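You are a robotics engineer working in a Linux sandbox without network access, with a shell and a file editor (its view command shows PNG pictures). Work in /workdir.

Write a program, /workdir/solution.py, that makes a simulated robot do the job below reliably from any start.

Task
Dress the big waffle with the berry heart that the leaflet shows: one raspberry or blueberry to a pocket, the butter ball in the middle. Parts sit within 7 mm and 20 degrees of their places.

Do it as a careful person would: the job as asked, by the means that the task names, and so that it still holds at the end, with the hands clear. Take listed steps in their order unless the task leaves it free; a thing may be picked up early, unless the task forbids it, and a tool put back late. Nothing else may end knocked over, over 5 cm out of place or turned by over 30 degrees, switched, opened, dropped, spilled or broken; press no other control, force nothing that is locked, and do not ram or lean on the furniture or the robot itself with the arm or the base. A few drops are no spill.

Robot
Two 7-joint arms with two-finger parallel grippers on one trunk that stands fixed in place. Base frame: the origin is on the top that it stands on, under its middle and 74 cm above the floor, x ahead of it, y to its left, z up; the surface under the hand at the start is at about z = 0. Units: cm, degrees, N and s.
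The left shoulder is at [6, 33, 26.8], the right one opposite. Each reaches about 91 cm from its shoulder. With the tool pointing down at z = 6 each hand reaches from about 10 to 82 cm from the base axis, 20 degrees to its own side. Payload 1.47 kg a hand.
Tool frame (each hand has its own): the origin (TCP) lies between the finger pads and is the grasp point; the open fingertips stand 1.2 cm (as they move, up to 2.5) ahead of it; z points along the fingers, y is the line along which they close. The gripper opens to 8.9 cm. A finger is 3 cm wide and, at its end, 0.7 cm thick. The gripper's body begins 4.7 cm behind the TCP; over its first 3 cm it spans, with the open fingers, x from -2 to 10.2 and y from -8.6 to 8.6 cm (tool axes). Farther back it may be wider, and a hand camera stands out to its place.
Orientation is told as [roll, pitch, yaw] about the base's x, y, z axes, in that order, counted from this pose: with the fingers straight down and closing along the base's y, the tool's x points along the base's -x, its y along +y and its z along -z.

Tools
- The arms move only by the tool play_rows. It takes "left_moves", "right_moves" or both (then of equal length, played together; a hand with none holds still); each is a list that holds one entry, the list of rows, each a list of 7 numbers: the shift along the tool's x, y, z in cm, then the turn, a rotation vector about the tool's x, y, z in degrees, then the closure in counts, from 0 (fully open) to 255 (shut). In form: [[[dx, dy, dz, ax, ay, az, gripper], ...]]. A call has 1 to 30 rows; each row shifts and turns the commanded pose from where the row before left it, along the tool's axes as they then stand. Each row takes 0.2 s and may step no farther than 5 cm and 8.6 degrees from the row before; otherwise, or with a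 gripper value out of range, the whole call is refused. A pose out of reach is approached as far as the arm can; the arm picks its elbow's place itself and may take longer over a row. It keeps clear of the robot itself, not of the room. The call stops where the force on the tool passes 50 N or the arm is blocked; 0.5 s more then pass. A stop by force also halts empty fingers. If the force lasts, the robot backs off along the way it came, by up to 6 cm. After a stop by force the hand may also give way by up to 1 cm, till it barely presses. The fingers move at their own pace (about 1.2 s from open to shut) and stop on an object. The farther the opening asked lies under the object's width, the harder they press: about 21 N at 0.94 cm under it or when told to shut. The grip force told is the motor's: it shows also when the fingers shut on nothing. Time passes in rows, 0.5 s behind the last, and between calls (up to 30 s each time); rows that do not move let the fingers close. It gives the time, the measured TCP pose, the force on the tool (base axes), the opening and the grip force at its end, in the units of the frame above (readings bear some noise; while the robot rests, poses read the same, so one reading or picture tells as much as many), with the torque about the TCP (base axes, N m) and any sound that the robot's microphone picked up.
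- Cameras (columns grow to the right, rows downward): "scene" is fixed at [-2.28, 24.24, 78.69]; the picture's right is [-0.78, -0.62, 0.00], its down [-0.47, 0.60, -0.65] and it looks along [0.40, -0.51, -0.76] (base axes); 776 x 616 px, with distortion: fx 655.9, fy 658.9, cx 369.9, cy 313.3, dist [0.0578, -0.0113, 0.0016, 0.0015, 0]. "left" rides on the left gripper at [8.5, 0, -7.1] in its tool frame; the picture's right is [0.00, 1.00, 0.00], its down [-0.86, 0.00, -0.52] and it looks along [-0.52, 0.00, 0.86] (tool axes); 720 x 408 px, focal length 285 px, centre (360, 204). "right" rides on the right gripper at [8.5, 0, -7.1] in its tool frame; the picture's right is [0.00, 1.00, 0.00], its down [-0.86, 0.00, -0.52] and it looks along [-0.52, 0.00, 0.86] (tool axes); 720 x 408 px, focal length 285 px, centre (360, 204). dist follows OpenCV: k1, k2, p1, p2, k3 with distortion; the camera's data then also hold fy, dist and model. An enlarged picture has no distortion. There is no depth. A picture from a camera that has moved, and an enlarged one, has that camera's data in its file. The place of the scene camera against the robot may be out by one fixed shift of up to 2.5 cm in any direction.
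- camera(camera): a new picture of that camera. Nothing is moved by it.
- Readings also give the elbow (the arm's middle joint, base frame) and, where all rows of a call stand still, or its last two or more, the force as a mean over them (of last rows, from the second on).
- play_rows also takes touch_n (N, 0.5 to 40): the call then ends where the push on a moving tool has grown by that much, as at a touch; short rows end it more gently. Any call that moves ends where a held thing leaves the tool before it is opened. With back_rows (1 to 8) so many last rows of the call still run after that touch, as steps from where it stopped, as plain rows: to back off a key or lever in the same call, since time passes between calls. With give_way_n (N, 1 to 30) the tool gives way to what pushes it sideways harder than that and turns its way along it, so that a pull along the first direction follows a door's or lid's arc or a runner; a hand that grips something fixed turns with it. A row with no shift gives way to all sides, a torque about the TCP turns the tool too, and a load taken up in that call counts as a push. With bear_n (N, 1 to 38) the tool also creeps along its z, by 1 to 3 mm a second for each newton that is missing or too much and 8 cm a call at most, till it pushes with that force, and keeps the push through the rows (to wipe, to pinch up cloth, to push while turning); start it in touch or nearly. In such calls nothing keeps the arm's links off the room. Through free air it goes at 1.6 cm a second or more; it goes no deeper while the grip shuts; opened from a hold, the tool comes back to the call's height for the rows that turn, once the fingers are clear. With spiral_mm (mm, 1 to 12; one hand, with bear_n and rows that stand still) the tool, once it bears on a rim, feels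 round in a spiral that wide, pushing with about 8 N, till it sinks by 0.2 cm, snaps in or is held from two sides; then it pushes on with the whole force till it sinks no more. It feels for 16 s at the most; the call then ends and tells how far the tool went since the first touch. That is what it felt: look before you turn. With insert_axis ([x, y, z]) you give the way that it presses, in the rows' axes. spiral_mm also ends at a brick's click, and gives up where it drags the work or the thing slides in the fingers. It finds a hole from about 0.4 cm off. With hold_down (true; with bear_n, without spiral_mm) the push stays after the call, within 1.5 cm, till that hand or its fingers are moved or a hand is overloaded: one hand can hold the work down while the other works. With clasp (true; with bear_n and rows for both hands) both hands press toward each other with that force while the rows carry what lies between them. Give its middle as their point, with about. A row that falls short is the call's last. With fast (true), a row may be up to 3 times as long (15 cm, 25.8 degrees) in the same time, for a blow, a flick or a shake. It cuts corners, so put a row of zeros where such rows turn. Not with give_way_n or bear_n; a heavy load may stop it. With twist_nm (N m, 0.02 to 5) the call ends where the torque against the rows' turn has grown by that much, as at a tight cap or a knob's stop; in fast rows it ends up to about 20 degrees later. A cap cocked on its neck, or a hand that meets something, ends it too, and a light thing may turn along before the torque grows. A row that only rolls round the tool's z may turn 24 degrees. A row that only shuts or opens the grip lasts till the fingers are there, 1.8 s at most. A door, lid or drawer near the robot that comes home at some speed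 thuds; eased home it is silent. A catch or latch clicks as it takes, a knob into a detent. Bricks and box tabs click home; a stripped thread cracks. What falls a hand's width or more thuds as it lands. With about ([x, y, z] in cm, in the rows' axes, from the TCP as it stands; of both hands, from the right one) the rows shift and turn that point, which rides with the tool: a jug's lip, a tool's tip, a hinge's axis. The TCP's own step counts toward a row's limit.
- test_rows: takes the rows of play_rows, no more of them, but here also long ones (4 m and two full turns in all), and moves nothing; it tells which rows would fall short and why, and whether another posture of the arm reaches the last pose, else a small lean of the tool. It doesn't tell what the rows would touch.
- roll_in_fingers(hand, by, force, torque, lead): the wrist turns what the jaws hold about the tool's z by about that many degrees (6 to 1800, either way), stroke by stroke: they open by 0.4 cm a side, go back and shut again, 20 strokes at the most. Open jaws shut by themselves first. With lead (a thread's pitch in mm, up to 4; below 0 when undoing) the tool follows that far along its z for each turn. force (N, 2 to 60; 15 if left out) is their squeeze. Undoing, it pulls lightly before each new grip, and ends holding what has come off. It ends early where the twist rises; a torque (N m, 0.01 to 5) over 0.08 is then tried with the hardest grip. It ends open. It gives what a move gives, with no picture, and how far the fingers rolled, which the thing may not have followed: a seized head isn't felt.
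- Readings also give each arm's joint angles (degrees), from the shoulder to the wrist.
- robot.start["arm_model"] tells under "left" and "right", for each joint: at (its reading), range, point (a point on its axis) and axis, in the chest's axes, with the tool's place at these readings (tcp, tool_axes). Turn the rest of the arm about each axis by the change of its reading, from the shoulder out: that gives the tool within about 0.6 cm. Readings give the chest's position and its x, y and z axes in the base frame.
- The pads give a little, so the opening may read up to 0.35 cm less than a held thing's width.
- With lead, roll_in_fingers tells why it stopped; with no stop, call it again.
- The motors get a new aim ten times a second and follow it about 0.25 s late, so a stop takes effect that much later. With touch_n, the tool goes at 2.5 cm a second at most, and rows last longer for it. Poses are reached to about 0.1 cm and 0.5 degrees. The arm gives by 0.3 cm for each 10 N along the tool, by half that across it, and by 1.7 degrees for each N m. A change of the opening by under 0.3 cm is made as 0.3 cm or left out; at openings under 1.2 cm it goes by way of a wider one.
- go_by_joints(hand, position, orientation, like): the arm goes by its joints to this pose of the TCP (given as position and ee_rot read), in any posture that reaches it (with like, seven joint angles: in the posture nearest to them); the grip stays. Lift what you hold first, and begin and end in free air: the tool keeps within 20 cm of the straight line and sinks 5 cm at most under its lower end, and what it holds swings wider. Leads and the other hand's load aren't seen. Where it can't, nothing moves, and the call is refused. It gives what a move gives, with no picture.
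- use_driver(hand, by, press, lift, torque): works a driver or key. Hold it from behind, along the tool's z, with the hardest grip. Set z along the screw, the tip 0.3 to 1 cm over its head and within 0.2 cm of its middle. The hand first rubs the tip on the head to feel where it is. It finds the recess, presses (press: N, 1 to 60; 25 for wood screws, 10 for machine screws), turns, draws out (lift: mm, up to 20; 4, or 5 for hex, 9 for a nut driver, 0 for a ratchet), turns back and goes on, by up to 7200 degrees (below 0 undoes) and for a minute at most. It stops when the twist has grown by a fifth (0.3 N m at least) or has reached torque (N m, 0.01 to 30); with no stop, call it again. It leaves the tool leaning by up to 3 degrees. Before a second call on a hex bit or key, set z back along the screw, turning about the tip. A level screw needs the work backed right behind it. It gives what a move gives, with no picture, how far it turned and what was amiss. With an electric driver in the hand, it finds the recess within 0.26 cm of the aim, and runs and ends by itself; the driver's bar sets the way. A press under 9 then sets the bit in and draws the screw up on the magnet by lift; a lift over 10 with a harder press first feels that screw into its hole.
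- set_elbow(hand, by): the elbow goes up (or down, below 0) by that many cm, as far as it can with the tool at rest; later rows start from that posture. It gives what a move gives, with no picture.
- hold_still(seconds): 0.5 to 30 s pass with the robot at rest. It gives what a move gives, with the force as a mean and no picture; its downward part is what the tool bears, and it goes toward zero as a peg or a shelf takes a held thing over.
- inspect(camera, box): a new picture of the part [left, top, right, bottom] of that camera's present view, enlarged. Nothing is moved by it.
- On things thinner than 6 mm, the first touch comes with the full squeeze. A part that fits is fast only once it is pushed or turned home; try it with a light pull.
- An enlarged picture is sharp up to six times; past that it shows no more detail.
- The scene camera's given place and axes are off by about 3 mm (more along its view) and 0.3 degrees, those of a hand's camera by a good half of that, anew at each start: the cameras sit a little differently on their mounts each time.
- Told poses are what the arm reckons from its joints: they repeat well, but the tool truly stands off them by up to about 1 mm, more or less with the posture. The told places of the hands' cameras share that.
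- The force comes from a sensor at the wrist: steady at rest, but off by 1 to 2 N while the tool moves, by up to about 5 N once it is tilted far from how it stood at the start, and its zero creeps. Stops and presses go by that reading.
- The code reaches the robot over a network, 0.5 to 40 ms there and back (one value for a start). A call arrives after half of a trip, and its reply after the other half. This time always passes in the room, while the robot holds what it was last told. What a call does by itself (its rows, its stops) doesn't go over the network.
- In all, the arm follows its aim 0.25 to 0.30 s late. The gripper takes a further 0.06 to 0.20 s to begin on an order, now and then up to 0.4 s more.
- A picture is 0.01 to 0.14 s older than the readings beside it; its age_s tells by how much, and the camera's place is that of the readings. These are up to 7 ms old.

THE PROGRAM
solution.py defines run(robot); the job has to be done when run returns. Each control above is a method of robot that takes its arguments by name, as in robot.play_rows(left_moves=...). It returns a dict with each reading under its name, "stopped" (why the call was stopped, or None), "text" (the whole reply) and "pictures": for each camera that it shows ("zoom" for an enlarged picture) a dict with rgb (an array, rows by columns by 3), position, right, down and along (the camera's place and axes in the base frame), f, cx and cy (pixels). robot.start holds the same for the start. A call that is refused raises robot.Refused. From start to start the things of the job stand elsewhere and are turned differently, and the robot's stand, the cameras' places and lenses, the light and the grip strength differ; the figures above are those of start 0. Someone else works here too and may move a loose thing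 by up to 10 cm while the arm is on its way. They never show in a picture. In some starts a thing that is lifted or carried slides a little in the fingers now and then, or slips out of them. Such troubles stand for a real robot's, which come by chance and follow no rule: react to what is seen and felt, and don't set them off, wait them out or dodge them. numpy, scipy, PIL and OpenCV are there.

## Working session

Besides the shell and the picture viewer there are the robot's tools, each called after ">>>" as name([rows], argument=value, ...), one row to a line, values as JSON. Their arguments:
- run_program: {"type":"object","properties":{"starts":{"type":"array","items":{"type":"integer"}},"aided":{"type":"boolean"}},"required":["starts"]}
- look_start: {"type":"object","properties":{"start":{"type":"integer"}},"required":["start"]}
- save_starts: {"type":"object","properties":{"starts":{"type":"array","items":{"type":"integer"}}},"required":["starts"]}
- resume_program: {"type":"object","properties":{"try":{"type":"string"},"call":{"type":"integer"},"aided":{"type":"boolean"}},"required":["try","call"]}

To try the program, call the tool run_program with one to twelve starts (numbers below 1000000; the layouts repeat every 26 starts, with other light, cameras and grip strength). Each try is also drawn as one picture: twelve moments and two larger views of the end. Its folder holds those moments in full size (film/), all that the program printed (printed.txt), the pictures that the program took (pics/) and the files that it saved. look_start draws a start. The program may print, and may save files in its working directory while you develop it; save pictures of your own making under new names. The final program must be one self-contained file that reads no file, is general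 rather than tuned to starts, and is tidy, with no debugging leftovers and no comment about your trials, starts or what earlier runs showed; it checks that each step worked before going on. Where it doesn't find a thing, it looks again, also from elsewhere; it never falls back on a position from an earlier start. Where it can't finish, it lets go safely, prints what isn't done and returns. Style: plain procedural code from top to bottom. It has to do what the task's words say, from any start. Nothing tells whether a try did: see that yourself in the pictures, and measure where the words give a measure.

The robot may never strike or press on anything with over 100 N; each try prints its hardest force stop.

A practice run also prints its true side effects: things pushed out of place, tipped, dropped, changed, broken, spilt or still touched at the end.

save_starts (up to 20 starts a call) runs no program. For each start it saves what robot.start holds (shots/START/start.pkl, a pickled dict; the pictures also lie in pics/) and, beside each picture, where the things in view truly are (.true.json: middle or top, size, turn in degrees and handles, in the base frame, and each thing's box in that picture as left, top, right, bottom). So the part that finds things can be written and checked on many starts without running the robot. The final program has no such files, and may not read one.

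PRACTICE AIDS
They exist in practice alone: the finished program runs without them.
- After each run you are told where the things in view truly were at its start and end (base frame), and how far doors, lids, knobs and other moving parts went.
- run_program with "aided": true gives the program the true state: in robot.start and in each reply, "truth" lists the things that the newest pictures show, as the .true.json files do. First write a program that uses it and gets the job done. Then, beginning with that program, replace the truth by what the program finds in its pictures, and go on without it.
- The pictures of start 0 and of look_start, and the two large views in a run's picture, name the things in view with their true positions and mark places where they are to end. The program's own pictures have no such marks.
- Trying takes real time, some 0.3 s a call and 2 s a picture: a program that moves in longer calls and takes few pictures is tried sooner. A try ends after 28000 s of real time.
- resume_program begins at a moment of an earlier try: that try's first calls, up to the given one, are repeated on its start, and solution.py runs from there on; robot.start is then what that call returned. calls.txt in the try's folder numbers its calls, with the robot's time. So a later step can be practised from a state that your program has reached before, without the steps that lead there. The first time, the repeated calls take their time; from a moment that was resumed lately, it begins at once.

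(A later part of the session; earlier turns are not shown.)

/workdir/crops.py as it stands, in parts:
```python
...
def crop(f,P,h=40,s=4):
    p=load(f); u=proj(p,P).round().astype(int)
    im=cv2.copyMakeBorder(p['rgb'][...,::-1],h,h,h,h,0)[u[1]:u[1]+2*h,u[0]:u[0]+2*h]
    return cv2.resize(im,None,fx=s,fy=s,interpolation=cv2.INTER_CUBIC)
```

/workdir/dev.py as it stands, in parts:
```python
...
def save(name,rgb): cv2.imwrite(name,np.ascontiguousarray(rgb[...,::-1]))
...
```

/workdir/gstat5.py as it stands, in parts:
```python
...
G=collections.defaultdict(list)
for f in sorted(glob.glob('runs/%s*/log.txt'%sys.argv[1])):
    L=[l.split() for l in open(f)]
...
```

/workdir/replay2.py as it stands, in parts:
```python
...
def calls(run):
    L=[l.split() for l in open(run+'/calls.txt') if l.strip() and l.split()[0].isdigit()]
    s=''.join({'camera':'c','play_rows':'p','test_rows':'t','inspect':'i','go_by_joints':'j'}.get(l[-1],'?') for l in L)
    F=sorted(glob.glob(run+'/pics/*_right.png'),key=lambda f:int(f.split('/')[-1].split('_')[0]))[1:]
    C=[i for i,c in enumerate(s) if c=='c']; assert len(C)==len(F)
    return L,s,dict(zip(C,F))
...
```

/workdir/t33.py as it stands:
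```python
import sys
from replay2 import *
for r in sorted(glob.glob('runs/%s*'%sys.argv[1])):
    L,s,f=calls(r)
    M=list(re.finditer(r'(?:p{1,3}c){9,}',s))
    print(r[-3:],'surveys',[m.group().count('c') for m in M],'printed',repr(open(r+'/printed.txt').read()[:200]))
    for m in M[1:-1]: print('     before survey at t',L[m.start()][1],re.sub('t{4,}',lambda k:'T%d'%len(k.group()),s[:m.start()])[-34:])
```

>>> run_program(starts=[393,394,395,396,397,398,399,400,401,402,403,404])

```text
start 393: the program ran to its end; ended at 547 s after 424 calls; force stops 0; side effects: none; picture: runs/093_start393/film.png
truly, at the start (base frame, cm): raspberry middle [47.7, -11.0, 1.0], turned -99.0 degrees; raspberry middle [49.2, -5.3, 1.4], turned 15.0 degrees; raspberry middle [7.4, -8.0, 1.0], turned -138.0 degrees; blueberry middle [18.7, -0.9, 0.8], turned -79.0 degrees; raspberry middle [42.6, -16.8, 1.0], turned -165.0 degrees; blueberry middle [37.6, -6.5, 1.2], turned -12.0 degrees; raspberry middle [4.3, -15.7, 1.0], turned 150.0 degrees; raspberry middle [50.8, -1.4, 1.4], turned -69.0 degrees; blueberry middle [37.0, -16.1, 0.8], turned 164.0 degrees; butter ball middle [15.4, -13.1, 0.9], turned -24.0 degrees; blueberry middle [14.7, -22.4, 0.8], turned 62.0 degrees; raspberry middle [44.0, 1.6, 1.4], turned 137.0 degrees; raspberry middle [43.1, -13.2, 1.0], turned 177.0 degrees; raspberry middle [33.0, -5.9, 1.4], turned -48.0 degrees; raspberry middle [30.0, -13.0, 1.0], turned 98.0 degrees; plunger middle [51.5, -49.8, 8.9], turned 0.0 degrees
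truly, at the end (base frame, cm): raspberry middle [35.8, -36.4, 3.4], turned 173.0 degrees; raspberry middle [33.1, -28.3, 3.4], turned -46.0 degrees; raspberry middle [41.2, -28.4, 3.4], turned -36.0 degrees; blueberry middle [38.5, -28.4, 3.2], turned -48.0 degrees; raspberry middle [38.5, -36.5, 3.4], turned 123.0 degrees; blueberry middle [33.1, -30.9, 3.2], turned 169.0 degrees; raspberry middle [38.6, -31.0, 3.4], turned 166.0 degrees; raspberry middle [30.4, -31.0, 3.4], turned -71.0 degrees; blueberry middle [38.6, -33.8, 3.2], turned -180.0 degrees; butter ball middle [35.9, -31.0, 3.3], turned 6.0 degrees; blueberry middle [35.8, -28.2, 3.2], turned 19.0 degrees; raspberry middle [33.2, -33.6, 3.4], turned 167.0 degrees; raspberry middle [35.8, -25.5, 3.4], turned -151.0 degrees; blueberry middle [35.8, -33.7, 3.2], turned 146.0 degrees; raspberry middle [38.6, -25.5, 3.4], turned 72.0 degrees; raspberry middle [41.2, -33.8, 3.4], turned 128.0 degrees

start 394: the program ran to its end; ended at 579 s after 459 calls; force stops 0; side effects: none; picture: runs/093_start394/film.png
truly, at the start (base frame, cm): raspberry middle [44.0, -6.4, 1.4], turned -88.0 degrees; raspberry middle [33.4, -23.9, 1.0], turned -3.0 degrees; raspberry middle [20.7, -33.0, 1.0], turned 71.0 degrees; blueberry middle [40.0, -24.8, 0.8], turned 134.0 degrees; raspberry middle [14.4, -13.3, 1.0], turned 117.0 degrees; blueberry middle [48.2, -6.1, 1.2], turned 112.0 degrees; raspberry middle [39.4, -14.9, 1.4], turned 56.0 degrees; raspberry middle [39.0, -11.0, 1.4], turned -170.0 degrees; butter ball middle [46.5, -12.7, 1.3], turned 111.0 degrees; blueberry middle [46.8, -18.1, 1.2], turned -92.0 degrees; raspberry middle [50.6, -26.8, 1.0], turned 4.0 degrees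; raspberry middle [24.5, -23.9, 1.0], turned -159.0 degrees; blueberry middle [19.5, -38.2, 0.8], turned 89.0 degrees; raspberry middle [51.3, -15.0, 1.4], turned 117.0 degrees; raspberry middle [45.9, -24.7, 1.0], turned -93.0 degrees; mini mould middle [50.3, 0.4, 0.7], turned -90.0 degrees
truly, at the end (base frame, cm): raspberry middle [33.2, -43.6, 3.4], turned -90.0 degrees; raspberry middle [41.3, -43.6, 3.4], turned 28.0 degrees; raspberry middle [38.5, -35.6, 3.4], turned 25.0 degrees; blueberry middle [38.7, -38.3, 3.2], turned 165.0 degrees; raspberry middle [41.2, -38.3, 3.4], turned 145.0 degrees; blueberry middle [33.2, -41.1, 3.2], turned 25.0 degrees; raspberry middle [38.6, -46.3, 3.4], turned 163.0 degrees; raspberry middle [35.9, -35.6, 3.4], turned -141.0 degrees; blueberry middle [35.8, -38.3, 3.2], turned 49.0 degrees; butter ball middle [35.9, -41.0, 3.3], turned 144.0 degrees; blueberry middle [38.5, -43.6, 3.2], turned -178.0 degrees; raspberry middle [33.2, -38.3, 3.4], turned 20.0 degrees; raspberry middle [38.7, -41.0, 3.4], turned -128.0 degrees; blueberry middle [35.9, -43.6, 3.2], turned 78.0 degrees; raspberry middle [30.5, -41.0, 3.4], turned 117.0 degrees; raspberry middle [35.9, -46.4, 3.4], turned -63.0 degrees

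start 395: the program ran to its end; ended at 637 s after 525 calls; force stops 0; side effects: none; picture: runs/093_start395/film.png
truly, at the start (base frame, cm): raspberry middle [36.8, -26.0, 1.0], turned -150.0 degrees; raspberry middle [18.1, -28.4, 1.0], turned 24.0 degrees; raspberry middle [21.3, -10.3, 1.0], turned 65.0 degrees; blueberry middle [27.1, -23.1, 0.8], turned 114.0 degrees; raspberry middle [41.2, -8.7, 1.4], turned 14.0 degrees; blueberry middle [51.9, -23.7, 0.8], turned -162.0 degrees; raspberry middle [45.5, -9.2, 1.4], turned -107.0 degrees; raspberry middle [17.9, -17.5, 1.0], turned -31.0 degrees; blueberry middle [47.5, -25.6, 0.8], turned 166.0 degrees; butter ball middle [39.6, -21.5, 0.9], turned 17.0 degrees; blueberry middle [12.4, -17.5, 0.8], turned -79.0 degrees; raspberry middle [33.5, -21.7, 1.0], turned -33.0 degrees; raspberry middle [50.7, -16.3, 1.4], turned -7.0 degrees; blueberry middle [46.2, -15.1, 1.2], turned 95.0 degrees; raspberry middle [8.0, -15.9, 1.0], turned -97.0 degrees; raspberry middle [29.3, -7.2, 1.4], turned -115.0 degrees
truly, at the end (base frame, cm): raspberry middle [35.9, -35.6, 3.4], turned -135.0 degrees; raspberry middle [38.5, -35.6, 3.4], turned -28.0 degrees; raspberry middle [41.2, -43.7, 3.4], turned -114.0 degrees; blueberry middle [35.9, -38.4, 3.2], turned 54.0 degrees; raspberry middle [33.2, -38.3, 3.4], turned -47.0 degrees; blueberry middle [33.3, -41.0, 3.2], turned -162.0 degrees; raspberry middle [33.3, -43.7, 3.4], turned -75.0 degrees; raspberry middle [41.3, -38.3, 3.4], turned 0.0 degrees; blueberry middle [38.6, -38.3, 3.2], turned -164.0 degrees; butter ball middle [35.9, -41.1, 3.3], turned 18.0 degrees; blueberry middle [35.9, -43.9, 3.2], turned -134.0 degrees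; raspberry middle [38.7, -46.5, 3.4], turned -32.0 degrees; raspberry middle [30.5, -41.0, 3.4], turned -5.0 degrees; blueberry middle [38.5, -43.7, 3.2], turned -55.0 degrees; raspberry middle [38.7, -41.0, 3.4], turned -69.0 degrees; raspberry middle [35.9, -46.3, 3.4], turned -115.0 degrees

start 396: the program ran to its end; ended at 676 s after 560 calls; force stops 0; side effects: none; picture: runs/093_start396/film.png
truly, at the start (base frame, cm): raspberry middle [29.8, -21.7, 1.0], turned 175.0 degrees; raspberry middle [28.0, -25.4, 1.0], turned 100.0 degrees; raspberry middle [51.4, -1.5, 1.0], turned -147.0 degrees; raspberry middle [32.4, -26.1, 1.0], turned -90.0 degrees; blueberry middle [15.9, -29.6, 0.8], turned -110.0 degrees; raspberry middle [46.9, -5.9, 1.4], turned -75.0 degrees; raspberry middle [13.9, -21.4, 1.0], turned -110.0 degrees; blueberry middle [7.6, -20.6, 0.8], turned -131.0 degrees; butter ball middle [23.2, -22.7, 0.9], turned 65.0 degrees; blueberry middle [40.0, -9.4, 1.2], turned 107.0 degrees; raspberry middle [45.5, -14.4, 1.4], turned -85.0 degrees; raspberry middle [29.8, -8.5, 1.4], turned 116.0 degrees; blueberry middle [43.3, -5.9, 1.2], turned 178.0 degrees; raspberry middle [23.8, -16.7, 1.4], turned -173.0 degrees; raspberry middle [46.2, -36.2, 1.0], turned -56.0 degrees; mini mould middle [36.8, 0.4, 0.7], turned -90.0 degrees
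truly, at the end (base frame, cm): raspberry middle [36.2, -43.7, 3.4], turned -95.0 degrees; raspberry middle [33.6, -41.0, 3.4], turned 131.0 degrees; raspberry middle [25.5, -41.0, 3.4], turned -110.0 degrees; blueberry middle [30.8, -38.3, 3.2], turned 119.0 degrees; raspberry middle [33.5, -35.5, 3.4], turned 180.0 degrees; blueberry middle [30.9, -43.7, 3.2], turned -176.0 degrees; raspberry middle [28.2, -43.8, 3.4], turned -134.0 degrees; raspberry middle [33.5, -46.3, 3.4], turned 6.0 degrees; blueberry middle [33.6, -38.3, 3.2], turned -107.0 degrees; butter ball middle [30.9, -41.0, 3.3], turned 68.0 degrees; blueberry middle [33.5, -43.6, 3.2], turned 139.0 degrees; raspberry middle [28.2, -38.3, 3.4], turned -84.0 degrees; raspberry middle [30.9, -35.6, 3.4], turned 143.0 degrees; blueberry middle [28.2, -41.0, 3.2], turned 87.0 degrees; raspberry middle [36.2, -38.3, 3.4], turned -175.0 degrees; raspberry middle [30.8, -46.3, 3.4], turned -39.0 degrees

start 397: the program ran to its end; ended at 603 s after 486 calls; force stops 0; side effects: none; picture: runs/093_start397/film.png
truly, at the start (base frame, cm): raspberry middle [50.6, 2.7, 1.4], turned -97.0 degrees; raspberry middle [11.1, 5.2, 1.0], turned -126.0 degrees; raspberry middle [13.9, -22.8, 1.0], turned -35.0 degrees; blueberry middle [20.6, -21.8, 0.8], turned -83.0 degrees; raspberry middle [19.2, -26.6, 1.0], turned -96.0 degrees; blueberry middle [23.5, -5.0, 1.2], turned -39.0 degrees; raspberry middle [43.8, -13.6, 1.0], turned -158.0 degrees; blueberry middle [50.2, -7.0, 1.2], turned 73.0 degrees; butter ball middle [6.4, -10.8, 0.9], turned 106.0 degrees; blueberry middle [22.7, -16.5, 0.8], turned -148.0 degrees; raspberry middle [15.3, 3.6, 1.0], turned 18.0 degrees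; blueberry middle [28.9, 3.1, 1.2], turned 101.0 degrees; raspberry middle [37.4, -14.1, 1.0], turned 90.0 degrees; raspberry middle [46.2, 2.2, 1.4], turned 9.0 degrees; plunger middle [51.5, -49.8, 8.9], turned 0.0 degrees; big waffle middle [35.8, -31.0, 1.9], turned -90.0 degrees
truly, at the end (base frame, cm): raspberry middle [30.4, -31.0, 3.4], turned 137.0 degrees; raspberry middle [35.9, -36.3, 3.4], turned -108.0 degrees; raspberry middle [41.3, -33.6, 3.4], turned -10.0 degrees; blueberry middle [35.8, -28.2, 3.2], turned 36.0 degrees; raspberry middle [38.5, -31.0, 3.4], turned -66.0 degrees; blueberry middle [38.5, -28.3, 3.2], turned -34.0 degrees; raspberry middle [33.2, -28.3, 3.4], turned -128.0 degrees; raspberry middle [38.5, -25.6, 3.4], turned -127.0 degrees; blueberry middle [33.2, -31.0, 3.2], turned 135.0 degrees; butter ball middle [35.9, -31.0, 3.3], turned 119.0 degrees; blueberry middle [35.9, -33.6, 3.2], turned -26.0 degrees; raspberry middle [35.8, -25.5, 3.4], turned 48.0 degrees; raspberry middle [41.2, -28.3, 3.4], turned -180.0 degrees; blueberry middle [38.5, -33.7, 3.2], turned -152.0 degrees; raspberry middle [38.6, -36.3, 3.4], turned -151.0 degrees; raspberry middle [33.2, -33.6, 3.4], turned 25.0 degrees

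start 398: the program ran to its end; ended at 584 s after 460 calls; force stops 0; side effects: none; picture: runs/093_start398/film.png
truly, at the start (base frame, cm): raspberry middle [34.1, -18.0, 1.0], turned -65.0 degrees; raspberry middle [3.1, -15.6, 1.0], turned 102.0 degrees; raspberry middle [16.6, -19.0, 1.0], turned 58.0 degrees; blueberry middle [26.7, -12.7, 1.2], turned 62.0 degrees; raspberry middle [28.5, -21.2, 1.0], turned -177.0 degrees; blueberry middle [11.7, -5.4, 0.8], turned 35.0 degrees; raspberry middle [46.4, -31.6, 1.0], turned 24.0 degrees; raspberry middle [19.2, -7.3, 1.4], turned -84.0 degrees; blueberry middle [10.6, -25.0, 0.8], turned -143.0 degrees; butter ball middle [43.6, -8.7, 1.3], turned 167.0 degrees; blueberry middle [35.2, -0.8, 1.2], turned -170.0 degrees; raspberry middle [18.7, -12.4, 1.4], turned 27.0 degrees; raspberry middle [37.9, -13.3, 1.4], turned -168.0 degrees; blueberry middle [44.3, -3.5, 1.2], turned -56.0 degrees; raspberry middle [23.3, -8.7, 1.4], turned -120.0 degrees; raspberry middle [12.4, -14.8, 1.0], turned -57.0 degrees
truly, at the end (base frame, cm): raspberry middle [28.0, -33.3, 3.4], turned -126.0 degrees; raspberry middle [36.2, -33.2, 3.4], turned -63.0 degrees; raspberry middle [33.4, -36.0, 3.4], turned 88.0 degrees; blueberry middle [30.9, -38.7, 3.2], turned -120.0 degrees; raspberry middle [33.7, -41.4, 3.4], turned -27.0 degrees; blueberry middle [30.9, -33.3, 3.2], turned 110.0 degrees; raspberry middle [25.5, -36.0, 3.4], turned 37.0 degrees; raspberry middle [30.7, -30.7, 3.4], turned 97.0 degrees; blueberry middle [33.6, -33.3, 3.2], turned -72.0 degrees; butter ball middle [30.9, -36.1, 3.3], turned -163.0 degrees; blueberry middle [33.6, -38.7, 3.2], turned -79.0 degrees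; raspberry middle [33.5, -30.6, 3.4], turned -33.0 degrees; raspberry middle [28.0, -38.6, 3.4], turned -77.0 degrees; blueberry middle [28.2, -35.9, 3.2], turned -27.0 degrees; raspberry middle [30.7, -41.5, 3.4], turned -179.0 degrees; raspberry middle [36.1, -38.7, 3.4], turned 152.0 degrees

start 399: the program ran to its end; ended at 597 s after 491 calls; force stops 0; side effects: none; picture: runs/093_start399/film.png
truly, at the start (base frame, cm): raspberry middle [21.7, -18.4, 1.0], turned -155.0 degrees; raspberry middle [36.3, -21.0, 1.0], turned 131.0 degrees; raspberry middle [1.5, -21.8, 1.0], turned 100.0 degrees; blueberry middle [10.9, -10.9, 0.8], turned -6.0 degrees; raspberry middle [31.6, -20.6, 1.0], turned -159.0 degrees; blueberry middle [44.8, -2.2, 1.2], turned -86.0 degrees; raspberry middle [24.2, -10.3, 1.4], turned -127.0 degrees; raspberry middle [46.9, -6.1, 1.4], turned -18.0 degrees; blueberry middle [37.0, -4.8, 1.2], turned -26.0 degrees; butter ball middle [46.1, -18.6, 0.9], turned 149.0 degrees; blueberry middle [41.3, -17.3, 0.8], turned 103.0 degrees; raspberry middle [31.7, -7.1, 1.4], turned 122.0 degrees; raspberry middle [41.6, -10.2, 1.4], turned -34.0 degrees; blueberry middle [2.3, -7.9, 0.8], turned 70.0 degrees; raspberry middle [7.6, -19.8, 1.0], turned -98.0 degrees; raspberry middle [33.4, -12.7, 1.4], turned -176.0 degrees
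truly, at the end (base frame, cm): raspberry middle [33.5, -36.0, 3.4], turned -124.0 degrees; raspberry middle [33.6, -41.4, 3.4], turned 72.0 degrees; raspberry middle [36.3, -38.6, 3.4], turned 131.0 degrees; blueberry middle [30.9, -33.3, 3.2], turned 97.0 degrees; raspberry middle [36.3, -33.2, 3.4], turned -130.0 degrees; blueberry middle [28.2, -35.9, 3.2], turned -177.0 degrees; raspberry middle [33.5, -30.6, 3.4], turned -9.0 degrees; raspberry middle [25.6, -36.1, 3.4], turned -18.0 degrees; blueberry middle [33.6, -38.7, 3.2], turned 2.0 degrees; butter ball middle [30.8, -36.0, 3.3], turned 165.0 degrees; blueberry middle [33.5, -33.3, 3.2], turned -72.0 degrees; raspberry middle [28.2, -33.3, 3.4], turned 61.0 degrees; raspberry middle [28.3, -38.7, 3.4], turned -1.0 degrees; blueberry middle [30.9, -38.7, 3.2], turned 41.0 degrees; raspberry middle [30.9, -30.7, 3.4], turned -72.0 degrees; raspberry middle [30.9, -41.3, 3.4], turned -86.0 degrees

start 400: the program ran to its end; ended at 670 s after 511 calls; force stops 0; side effects: none; picture: runs/093_start400/film.png
truly, at the start (base frame, cm): raspberry middle [50.2, -31.2, 1.0], turned 173.0 degrees; raspberry middle [48.4, -14.2, 1.4], turned 30.0 degrees; raspberry middle [42.1, -26.3, 1.0], turned 29.0 degrees; blueberry middle [35.0, -25.0, 0.8], turned 3.0 degrees; raspberry middle [24.7, -23.1, 1.0], turned 148.0 degrees; blueberry middle [40.2, -12.5, 1.2], turned 11.0 degrees; raspberry middle [28.8, -6.1, 1.4], turned -176.0 degrees; raspberry middle [35.5, -6.2, 1.4], turned -148.0 degrees; blueberry middle [50.1, -26.8, 0.8], turned -107.0 degrees; butter ball middle [41.4, -5.9, 1.3], turned 0.0 degrees; blueberry middle [29.5, -26.2, 0.8], turned -144.0 degrees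; raspberry middle [23.8, -8.4, 1.4], turned -54.0 degrees; raspberry middle [10.5, -23.8, 1.0], turned -165.0 degrees; blueberry middle [21.4, -12.5, 0.8], turned -148.0 degrees; raspberry middle [35.3, -11.8, 1.4], turned 62.0 degrees; raspberry middle [19.9, -30.9, 1.0], turned 42.0 degrees
truly, at the end (base frame, cm): raspberry middle [33.2, -43.7, 3.4], turned -156.0 degrees; raspberry middle [30.4, -41.0, 3.4], turned -119.0 degrees; raspberry middle [35.8, -46.3, 3.4], turned 61.0 degrees; blueberry middle [38.6, -38.3, 3.2], turned 91.0 degrees; raspberry middle [38.6, -41.0, 3.4], turned -180.0 degrees; blueberry middle [38.5, -43.7, 3.2], turned -141.0 degrees; raspberry middle [38.5, -46.4, 3.4], turned -175.0 degrees; raspberry middle [33.1, -38.3, 3.4], turned 122.0 degrees; blueberry middle [33.1, -41.0, 3.2], turned 106.0 degrees; butter ball middle [35.8, -41.1, 3.3], turned 0.0 degrees; blueberry middle [35.9, -38.3, 3.2], turned 159.0 degrees; raspberry middle [38.6, -35.5, 3.4], turned 36.0 degrees; raspberry middle [41.1, -38.3, 3.4], turned 64.0 degrees; blueberry middle [35.9, -43.6, 3.2], turned -55.0 degrees; raspberry middle [35.8, -35.6, 3.4], turned 93.0 degrees; raspberry middle [41.3, -43.7, 3.4], turned 72.0 degrees

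start 401: the program ran to its end; ended at 582 s after 469 calls; force stops 0; side effects: none; picture: runs/093_start401/film.png
truly, at the start (base frame, cm): raspberry middle [25.5, -6.1, 1.4], turned -11.0 degrees; raspberry middle [39.1, -6.4, 1.4], turned -116.0 degrees; raspberry middle [40.3, -2.7, 1.4], turned -2.0 degrees; blueberry middle [26.6, -1.5, 1.2], turned 93.0 degrees; raspberry middle [13.2, -3.1, 1.0], turned 128.0 degrees; blueberry middle [44.9, -2.7, 1.2], turned -54.0 degrees; raspberry middle [14.7, -24.1, 1.0], turned 4.0 degrees; blueberry middle [36.6, -21.2, 0.8], turned 80.0 degrees; butter ball middle [40.4, -12.7, 1.3], turned -100.0 degrees; blueberry middle [14.9, -30.8, 0.8], turned 30.0 degrees; raspberry middle [19.8, -3.0, 1.4], turned 39.0 degrees; raspberry middle [0.4, -16.2, 1.0], turned -41.0 degrees; blueberry middle [29.4, -17.9, 0.8], turned -1.0 degrees; raspberry middle [46.5, -25.7, 1.0], turned 26.0 degrees; raspberry middle [40.7, -18.9, 1.0], turned -89.0 degrees; plunger middle [46.5, -54.8, 8.9], turned 0.0 degrees
truly, at the end (base frame, cm): raspberry middle [33.6, -41.5, 3.4], turned -71.0 degrees; raspberry middle [28.2, -38.6, 3.4], turned -85.0 degrees; raspberry middle [25.4, -36.0, 3.4], turned -180.0 degrees; blueberry middle [33.5, -38.7, 3.2], turned 179.0 degrees; raspberry middle [36.3, -38.7, 3.4], turned 99.0 degrees; blueberry middle [28.1, -36.0, 3.2], turned -53.0 degrees; raspberry middle [36.2, -33.2, 3.4], turned 41.0 degrees; raspberry middle [30.9, -30.6, 3.4], turned -73.0 degrees; blueberry middle [30.8, -38.7, 3.2], turned 17.0 degrees; butter ball middle [30.9, -36.0, 3.3], turned -97.0 degrees; blueberry middle [33.5, -33.3, 3.2], turned -34.0 degrees; raspberry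 middle [33.5, -30.6, 3.4], turned 144.0 degrees; raspberry middle [33.6, -36.1, 3.4], turned -39.0 degrees; blueberry middle [30.9, -33.3, 3.2], turned -57.0 degrees; raspberry middle [28.1, -33.2, 3.4], turned -52.0 degrees; raspberry middle [30.9, -41.4, 3.4], turned -60.0 degrees

start 402: the program ran to its end; ended at 630 s after 502 calls; force stops 0; side effects: none; picture: runs/093_start402/film.png
truly, at the start (base frame, cm): raspberry middle [9.8, -23.4, 1.0], turned -28.0 degrees; raspberry middle [48.0, -10.8, 1.4], turned -128.0 degrees; raspberry middle [22.6, -20.5, 1.0], turned 141.0 degrees; blueberry middle [45.4, -17.7, 1.2], turned -60.0 degrees; raspberry middle [10.1, -18.3, 1.0], turned -64.0 degrees; blueberry middle [50.6, -18.4, 1.2], turned 36.0 degrees; raspberry middle [40.7, -12.1, 1.4], turned -93.0 degrees; raspberry middle [11.3, -5.4, 1.0], turned -50.0 degrees; blueberry middle [44.2, -6.5, 1.2], turned 179.0 degrees; butter ball middle [49.6, -24.1, 0.9], turned -109.0 degrees; blueberry middle [36.7, -15.7, 1.2], turned 120.0 degrees; raspberry middle [31.7, -22.1, 1.0], turned 146.0 degrees; raspberry middle [14.8, -19.2, 1.0], turned 99.0 degrees; blueberry middle [21.3, -35.3, 0.8], turned -171.0 degrees; raspberry middle [42.4, -26.8, 1.0], turned 5.0 degrees; raspberry middle [30.7, -26.5, 1.0], turned 71.0 degrees
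truly, at the end (base frame, cm): raspberry middle [35.9, -46.4, 3.4], turned 16.0 degrees; raspberry middle [30.5, -41.0, 3.4], turned -100.0 degrees; raspberry middle [41.2, -43.7, 3.4], turned -99.0 degrees; blueberry middle [38.5, -38.3, 3.2], turned -145.0 degrees; raspberry middle [38.6, -41.0, 3.4], turned -95.0 degrees; blueberry middle [33.1, -41.0, 3.2], turned 106.0 degrees; raspberry middle [33.2, -43.6, 3.4], turned -64.0 degrees; raspberry middle [35.8, -35.6, 3.4], turned -67.0 degrees; blueberry middle [38.5, -43.6, 3.2], turned -91.0 degrees; butter ball middle [35.8, -40.9, 3.3], turned -76.0 degrees; blueberry middle [35.8, -43.8, 3.2], turned 56.0 degrees; raspberry middle [38.5, -46.4, 3.4], turned 147.0 degrees; raspberry middle [41.3, -38.3, 3.4], turned 130.0 degrees; blueberry middle [35.9, -38.3, 3.2], turned 125.0 degrees; raspberry middle [33.2, -38.3, 3.4], turned 37.0 degrees; raspberry middle [38.5, -35.6, 3.4], turned -167.0 degrees

start 403: the program ran to its end; ended at 690 s after 549 calls; force stops 0; side effects: none; picture: runs/093_start403/film.png
truly, at the start (base frame, cm): raspberry middle [43.9, -18.7, 1.0], turned 67.0 degrees; raspberry middle [11.9, -22.3, 1.0], turned 141.0 degrees; raspberry middle [32.5, -21.6, 1.0], turned -85.0 degrees; blueberry middle [18.8, -8.6, 1.2], turned -67.0 degrees; raspberry middle [39.3, -8.9, 1.4], turned -119.0 degrees; blueberry middle [37.7, -3.9, 1.2], turned -2.0 degrees; raspberry middle [6.9, -20.3, 1.0], turned 99.0 degrees; raspberry middle [38.7, -21.8, 1.0], turned 5.0 degrees; blueberry middle [25.3, -1.2, 1.2], turned 108.0 degrees; butter ball middle [46.0, -2.8, 1.3], turned -160.0 degrees; blueberry middle [46.0, -7.8, 1.2], turned 10.0 degrees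; raspberry middle [23.2, -9.0, 1.4], turned -168.0 degrees; raspberry middle [12.4, 6.2, 1.0], turned 15.0 degrees; blueberry middle [36.2, -18.4, 0.8], turned -169.0 degrees; raspberry middle [41.7, -4.6, 1.4], turned 89.0 degrees; raspberry middle [13.2, 0.8, 1.0], turned -55.0 degrees
truly, at the end (base frame, cm): raspberry middle [28.2, -33.2, 3.4], turned 98.0 degrees; raspberry middle [33.5, -30.5, 3.4], turned -54.0 degrees; raspberry middle [36.3, -33.3, 3.4], turned 2.0 degrees; blueberry middle [30.8, -38.6, 3.2], turned -52.0 degrees; raspberry middle [28.2, -38.6, 3.4], turned -89.0 degrees; blueberry middle [33.6, -38.7, 3.2], turned 31.0 degrees; raspberry middle [33.6, -35.9, 3.4], turned 120.0 degrees; raspberry middle [33.5, -41.4, 3.4], turned -53.0 degrees; blueberry middle [33.6, -33.2, 3.2], turned -162.0 degrees; butter ball middle [30.9, -35.9, 3.3], turned -168.0 degrees; blueberry middle [28.1, -35.9, 3.2], turned 8.0 degrees; raspberry middle [36.3, -38.6, 3.4], turned 41.0 degrees; raspberry middle [30.9, -41.4, 3.4], turned 43.0 degrees; blueberry middle [30.8, -33.2, 3.2], turned -53.0 degrees; raspberry middle [25.4, -35.9, 3.4], turned -62.0 degrees; raspberry middle [30.9, -30.6, 3.4], turned -27.0 degrees

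start 404: the program ran to its end; ended at 717 s after 570 calls; force stops 0; side effects: none; picture: runs/093_start404/film.png
truly, at the start (base frame, cm): raspberry middle [28.8, -15.9, 1.4], turned 96.0 degrees; raspberry middle [34.1, -7.0, 1.4], turned -79.0 degrees; raspberry middle [17.6, -23.8, 1.0], turned 137.0 degrees; blueberry middle [48.8, -23.1, 0.8], turned 68.0 degrees; raspberry middle [11.5, -3.4, 1.0], turned -105.0 degrees; blueberry middle [47.3, -10.8, 1.2], turned -115.0 degrees; raspberry middle [20.2, -13.7, 1.0], turned 127.0 degrees; raspberry middle [50.5, -17.0, 1.4], turned 92.0 degrees; blueberry middle [6.5, -18.4, 0.8], turned 115.0 degrees; butter ball middle [32.4, -15.8, 1.3], turned 95.0 degrees; blueberry middle [30.6, -23.3, 0.8], turned -71.0 degrees; raspberry middle [37.6, -26.6, 1.0], turned 11.0 degrees; raspberry middle [49.6, -7.1, 1.4], turned 17.0 degrees; blueberry middle [26.1, -26.8, 0.8], turned 16.0 degrees; raspberry middle [15.3, -31.4, 1.0], turned -10.0 degrees; raspberry middle [51.9, -11.2, 1.4], turned -114.0 degrees
truly, at the end (base frame, cm): raspberry middle [41.3, -38.3, 3.4], turned 126.0 degrees; raspberry middle [35.8, -46.4, 3.4], turned 178.0 degrees; raspberry middle [38.5, -46.5, 3.4], turned 103.0 degrees; blueberry middle [38.6, -43.8, 3.2], turned 150.0 degrees; raspberry middle [38.5, -35.5, 3.4], turned -45.0 degrees; blueberry middle [33.0, -41.0, 3.2], turned 95.0 degrees; raspberry middle [38.5, -41.0, 3.4], turned -53.0 degrees; raspberry middle [33.2, -38.3, 3.4], turned 138.0 degrees; blueberry middle [38.6, -38.3, 3.2], turned -177.0 degrees; butter ball middle [35.9, -41.1, 3.3], turned 107.0 degrees; blueberry middle [35.9, -43.7, 3.2], turned -127.0 degrees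; raspberry middle [35.8, -35.6, 3.4], turned 103.0 degrees; raspberry middle [33.1, -43.7, 3.4], turned -71.0 degrees; blueberry middle [35.9, -38.3, 3.2], turned 136.0 degrees; raspberry middle [41.3, -43.7, 3.4], turned 32.0 degrees; raspberry middle [30.5, -41.0, 3.4], turned -112.0 degrees
```

```bash
cd /workdir && cmp solution.py bak2/final_v4.py && echo "solution = v4" && python3 t33.py 093 && cat > meas093.py <<'EOF'
import numpy as np
# true end places as reported by the run, in its order of kinds
K='rrrbrbrrbUbrrbrr'
D={393:((35.85,-31),"35.8 -36.4 33.1 -28.3 41.2 -28.4 38.5 -28.4 38.5 -36.5 33.1 -30.9 38.6 -31.0 30.4 -31.0 38.6 -33.8 35.9 -31.0 35.8 -28.2 33.2 -33.6 35.8 -25.5 35.8 -33.7 38.6 -25.5 41.2 -33.8"),
394:((35.85,-41),"33.2 -43.6 41.3 -43.6 38.5 -35.6 38.7 -38.3 41.2 -38.3 33.2 -41.1 38.6 -46.3 35.9 -35.6 35.8 -38.3 35.9 -41.0 38.5 -43.6 33.2 -38.3 38.7 -41.0 35.9 -43.6 30.5 -41.0 35.9 -46.4"),
395:((35.85,-41),"35.9 -35.6 38.5 -35.6 41.2 -43.7 35.9 -38.4 33.2 -38.3 33.3 -41.0 33.3 -43.7 41.3 -38.3 38.6 -38.3 35.9 -41.1 35.9 -43.9 38.7 -46.5 30.5 -41.0 38.5 -43.7 38.7 -41.0 35.9 -46.3"),
396:((30.85,-41),"36.2 -43.7 33.6 -41.0 25.5 -41.0 30.8 -38.3 33.5 -35.5 30.9 -43.7 28.2 -43.8 33.5 -46.3 33.6 -38.3 30.9 -41.0 33.5 -43.6 28.2 -38.3 30.9 -35.6 28.2 -41.0 36.2 -38.3 30.8 -46.3"),
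397:((35.85,-31),"30.4 -31.0 35.9 -36.3 41.3 -33.6 35.8 -28.2 38.5 -31.0 38.5 -28.3 33.2 -28.3 38.5 -25.6 33.2 -31.0 35.9 -31.0 35.9 -33.6 35.8 -25.5 41.2 -28.3 38.5 -33.7 38.6 -36.3 33.2 -33.6"),
398:((30.85,-36),"28.0 -33.3 36.2 -33.2 33.4 -36.0 30.9 -38.7 33.7 -41.4 30.9 -33.3 25.5 -36.0 30.7 -30.7 33.6 -33.3 30.9 -36.1 33.6 -38.7 33.5 -30.6 28.0 -38.6 28.2 -35.9 30.7 -41.5 36.1 -38.7"),
399:((30.85,-36),"33.5 -36.0 33.6 -41.4 36.3 -38.6 30.9 -33.3 36.3 -33.2 28.2 -35.9 33.5 -30.6 25.6 -36.1 33.6 -38.7 30.8 -36.0 33.5 -33.3 28.2 -33.3 28.3 -38.7 30.9 -38.7 30.9 -30.7 30.9 -41.3"),
400:((35.85,-41),"33.2 -43.7 30.4 -41.0 35.8 -46.3 38.6 -38.3 38.6 -41.0 38.5 -43.7 38.5 -46.4 33.1 -38.3 33.1 -41.0 35.8 -41.1 35.9 -38.3 38.6 -35.5 41.1 -38.3 35.9 -43.6 35.8 -35.6 41.3 -43.7"),
401:((30.85,-36),"33.6 -41.5 28.2 -38.6 25.4 -36.0 33.5 -38.7 36.3 -38.7 28.1 -36.0 36.2 -33.2 30.9 -30.6 30.8 -38.7 30.9 -36.0 33.5 -33.3 33.5 -30.6 33.6 -36.1 30.9 -33.3 28.1 -33.2 30.9 -41.4"),
402:((35.85,-41),"35.9 -46.4 30.5 -41.0 41.2 -43.7 38.5 -38.3 38.6 -41.0 33.1 -41.0 33.2 -43.6 35.8 -35.6 38.5 -43.6 35.8 -40.9 35.8 -43.8 38.5 -46.4 41.3 -38.3 35.9 -38.3 33.2 -38.3 38.5 -35.6"),
403:((30.85,-36),"28.2 -33.2 33.5 -30.5 36.3 -33.3 30.8 -38.6 28.2 -38.6 33.6 -38.7 33.6 -35.9 33.5 -41.4 33.6 -33.2 30.9 -35.9 28.1 -35.9 36.3 -38.6 30.9 -41.4 30.8 -33.2 25.4 -35.9 30.9 -30.6"),
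404:((35.85,-41),"41.3 -38.3 35.8 -46.4 38.5 -46.5 38.6 -43.8 38.5 -35.5 33.0 -41.0 38.5 -41.0 33.2 -38.3 38.6 -38.3 35.9 -41.1 35.9 -43.7 35.8 -35.6 33.1 -43.7 35.9 -38.3 41.3 -43.7 30.5 -41.0")}
H={('U',0,0)}|{('b',*p) for p in [(0,1),(0,-1),(1,1),(1,-1),(-1,0)]}|{('r',*p) for p in [(2,1),(2,-1),(1,0),(1,2),(1,-2),(0,2),(0,-2),(-1,1),(-1,-1),(-2,0)]}
for s,(c,t) in D.items():
    P=np.array(t.split(),float).reshape(-1,2)-c; I=np.rint(P/2.7).astype(int)
    print(s,'heart complete',{(k,*i) for k,i in zip(K,I.tolist())}==H,'worst %.1f mm'%(10*np.linalg.norm(P-2.7*I,axis=1).max()))
EOF
python3 meas093.py; cat replay2.py | head -30
```

```text
solution = v4
393 surveys [9, 9] printed ''
394 surveys [9, 9] printed ''
395 surveys [9, 9, 9] printed ''
     before survey at t 119.9 ppppppppppppppppppppppppptpcppppjj
396 surveys [9, 9, 9] printed ''
     before survey at t 146.3 ppppppppppppppppppppppppptpcppppjj
397 surveys [9, 9] printed ''
398 surveys [9, 9] printed ''
399 surveys [16, 9] printed ''
400 surveys [9, 9, 9] printed ''
     before survey at t 178.1 ppppppppppppppppppppppppptpcppppjj
401 surveys [9, 9] printed ''
402 surveys [9, 9, 9] printed ''
     before survey at t 118.8 pppppppppppppppppppppppppT6pcppppj
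403 surveys [9, 9, 9] printed ''
     before survey at t 123.3 ppppppppppppppppppppppppptpcppppjj
404 surveys [9, 9, 9] printed ''
     before survey at t 347.6 ppppppppppppppppppppppppptpcppppjj
393 heart complete True worst 1.1 mm
394 heart complete True worst 1.5 mm
395 heart complete True worst 2.1 mm
396 heart complete True worst 1.1 mm
397 heart complete True worst 1.1 mm
398 heart complete True worst 1.8 mm
399 heart complete True worst 1.8 mm
400 heart complete True worst 1.5 mm
401 heart complete True worst 1.1 mm
402 heart complete True worst 1.1 mm
403 heart complete True worst 1.1 mm
404 heart complete True worst 1.5 mm
"""Loads runs of the plain final file: the tool's frame is got from the told camera."""
import numpy as np, json, glob, re
from PIL import Image
from final import *
np.set_printoptions(suppress=True, precision=2, linewidth=220)
_c=json.load(open('start0/pics/000_right.json'))
def calls(run):
    L=[l.split() for l in open(run+'/calls.txt') if l.strip() and l.split()[0].isdigit()]
    s=''.join({'camera':'c','play_rows':'p','test_rows':'t','inspect':'i','go_by_joints':'j'}.get(l[-1],'?') for l in L)
    F=sorted(glob.glob(run+'/pics/*_right.png'),key=lambda f:int(f.split('/')[-1].split('_')[0]))[1:]
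    C=[i for i,c in enumerate(s) if c=='c']; assert len(C)==len(F)
    return L,s,dict(zip(C,F))
A=np.array([[0,1,0],[-0.857,0,-0.515],[-0.515,0,0.857]]); A/=np.linalg.norm(A,axis=1,keepdims=True)
def pic(f):
    c=json.load(open(f[:-4]+'.json'))
    p={k:np.array(v) if isinstance(v,list) else v for k,v in c.items()}
    W=np.array([p['right'],p['down'],p['along']]).T
    frame=W@A
    u,_,vt=np.linalg.svd(frame); frame=u@vt
    p['tool']=(p['position']-frame@np.array([8.5,0,-7.1]),frame); p['rgb']=np.array(Image.open(f).convert('RGB')); p['file']=f
    return p
def surveys(run):
    L,s,f=calls(run)
    return [[f[i] for i in range(m.start(),m.end()) if s[i]=='c'] for m in re.finditer(r'(?:p{1,3}c){9,}',s)]
```

View /workdir/runs/093_start404/film.png

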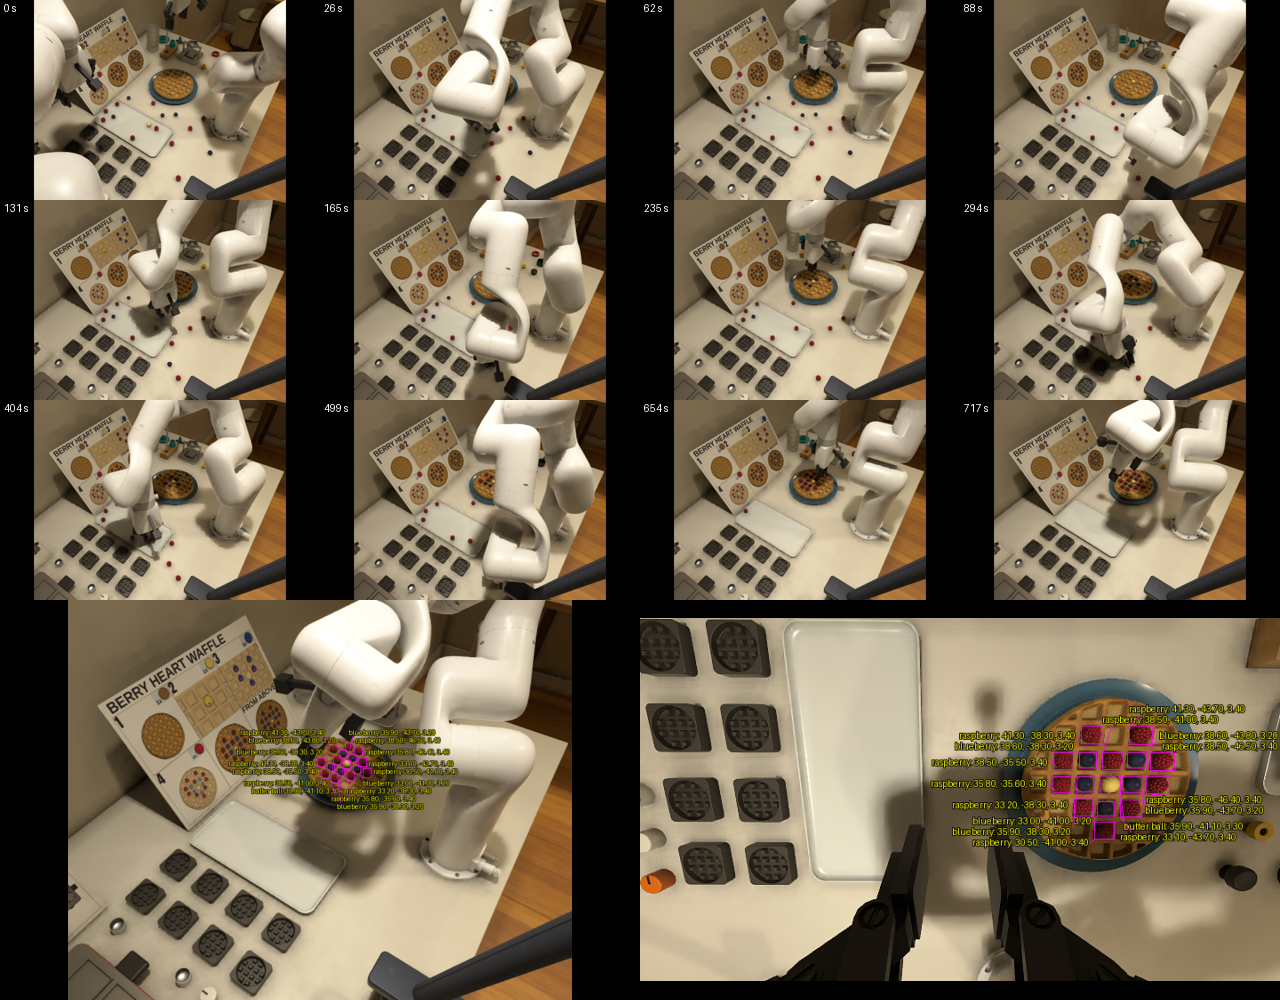

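```bash
cd /workdir && cat > t50.py <<'EOF'
import sys
from replay2 import *
tiles=[]
for r in sorted(glob.glob('runs/%s*'%sys.argv[1])):
    L,s,f=calls(r)
    print(r[-3:],'close-ups',s.count('i'),'re-readings',s.count('?'))
    M=list(re.finditer(r'(?:p{1,3}c){9,}',s))
    for m in M[1:-1]:
        c=[i for i in sorted(f) if i<m.start()][-2:]
        im=np.hstack([np.array(Image.open(f[i]).convert('RGB').crop((120,0,600,300)).resize((320,200))) for i in c]).copy()
        cv2.putText(im,r[-3:],(5,20),0,.7,(255,0,0),2); tiles.append(im)
while len(tiles)%2: tiles.append(tiles[0]*0)
Image.fromarray(np.vstack([np.hstack(tiles[i:i+2]) for i in range(0,len(tiles),2)])).save('missed_%s.png'%sys.argv[1])
EOF
python3 t50.py 093
```

```text
393 close-ups 16 re-readings 0
394 close-ups 16 re-readings 0
395 close-ups 16 re-readings 0
396 close-ups 16 re-readings 0
397 close-ups 16 re-readings 0
398 close-ups 16 re-readings 0
399 close-ups 16 re-readings 0
400 close-ups 16 re-readings 0
401 close-ups 16 re-readings 0
402 close-ups 16 re-readings 0
403 close-ups 16 re-readings 1
404 close-ups 17 re-readings 0
```

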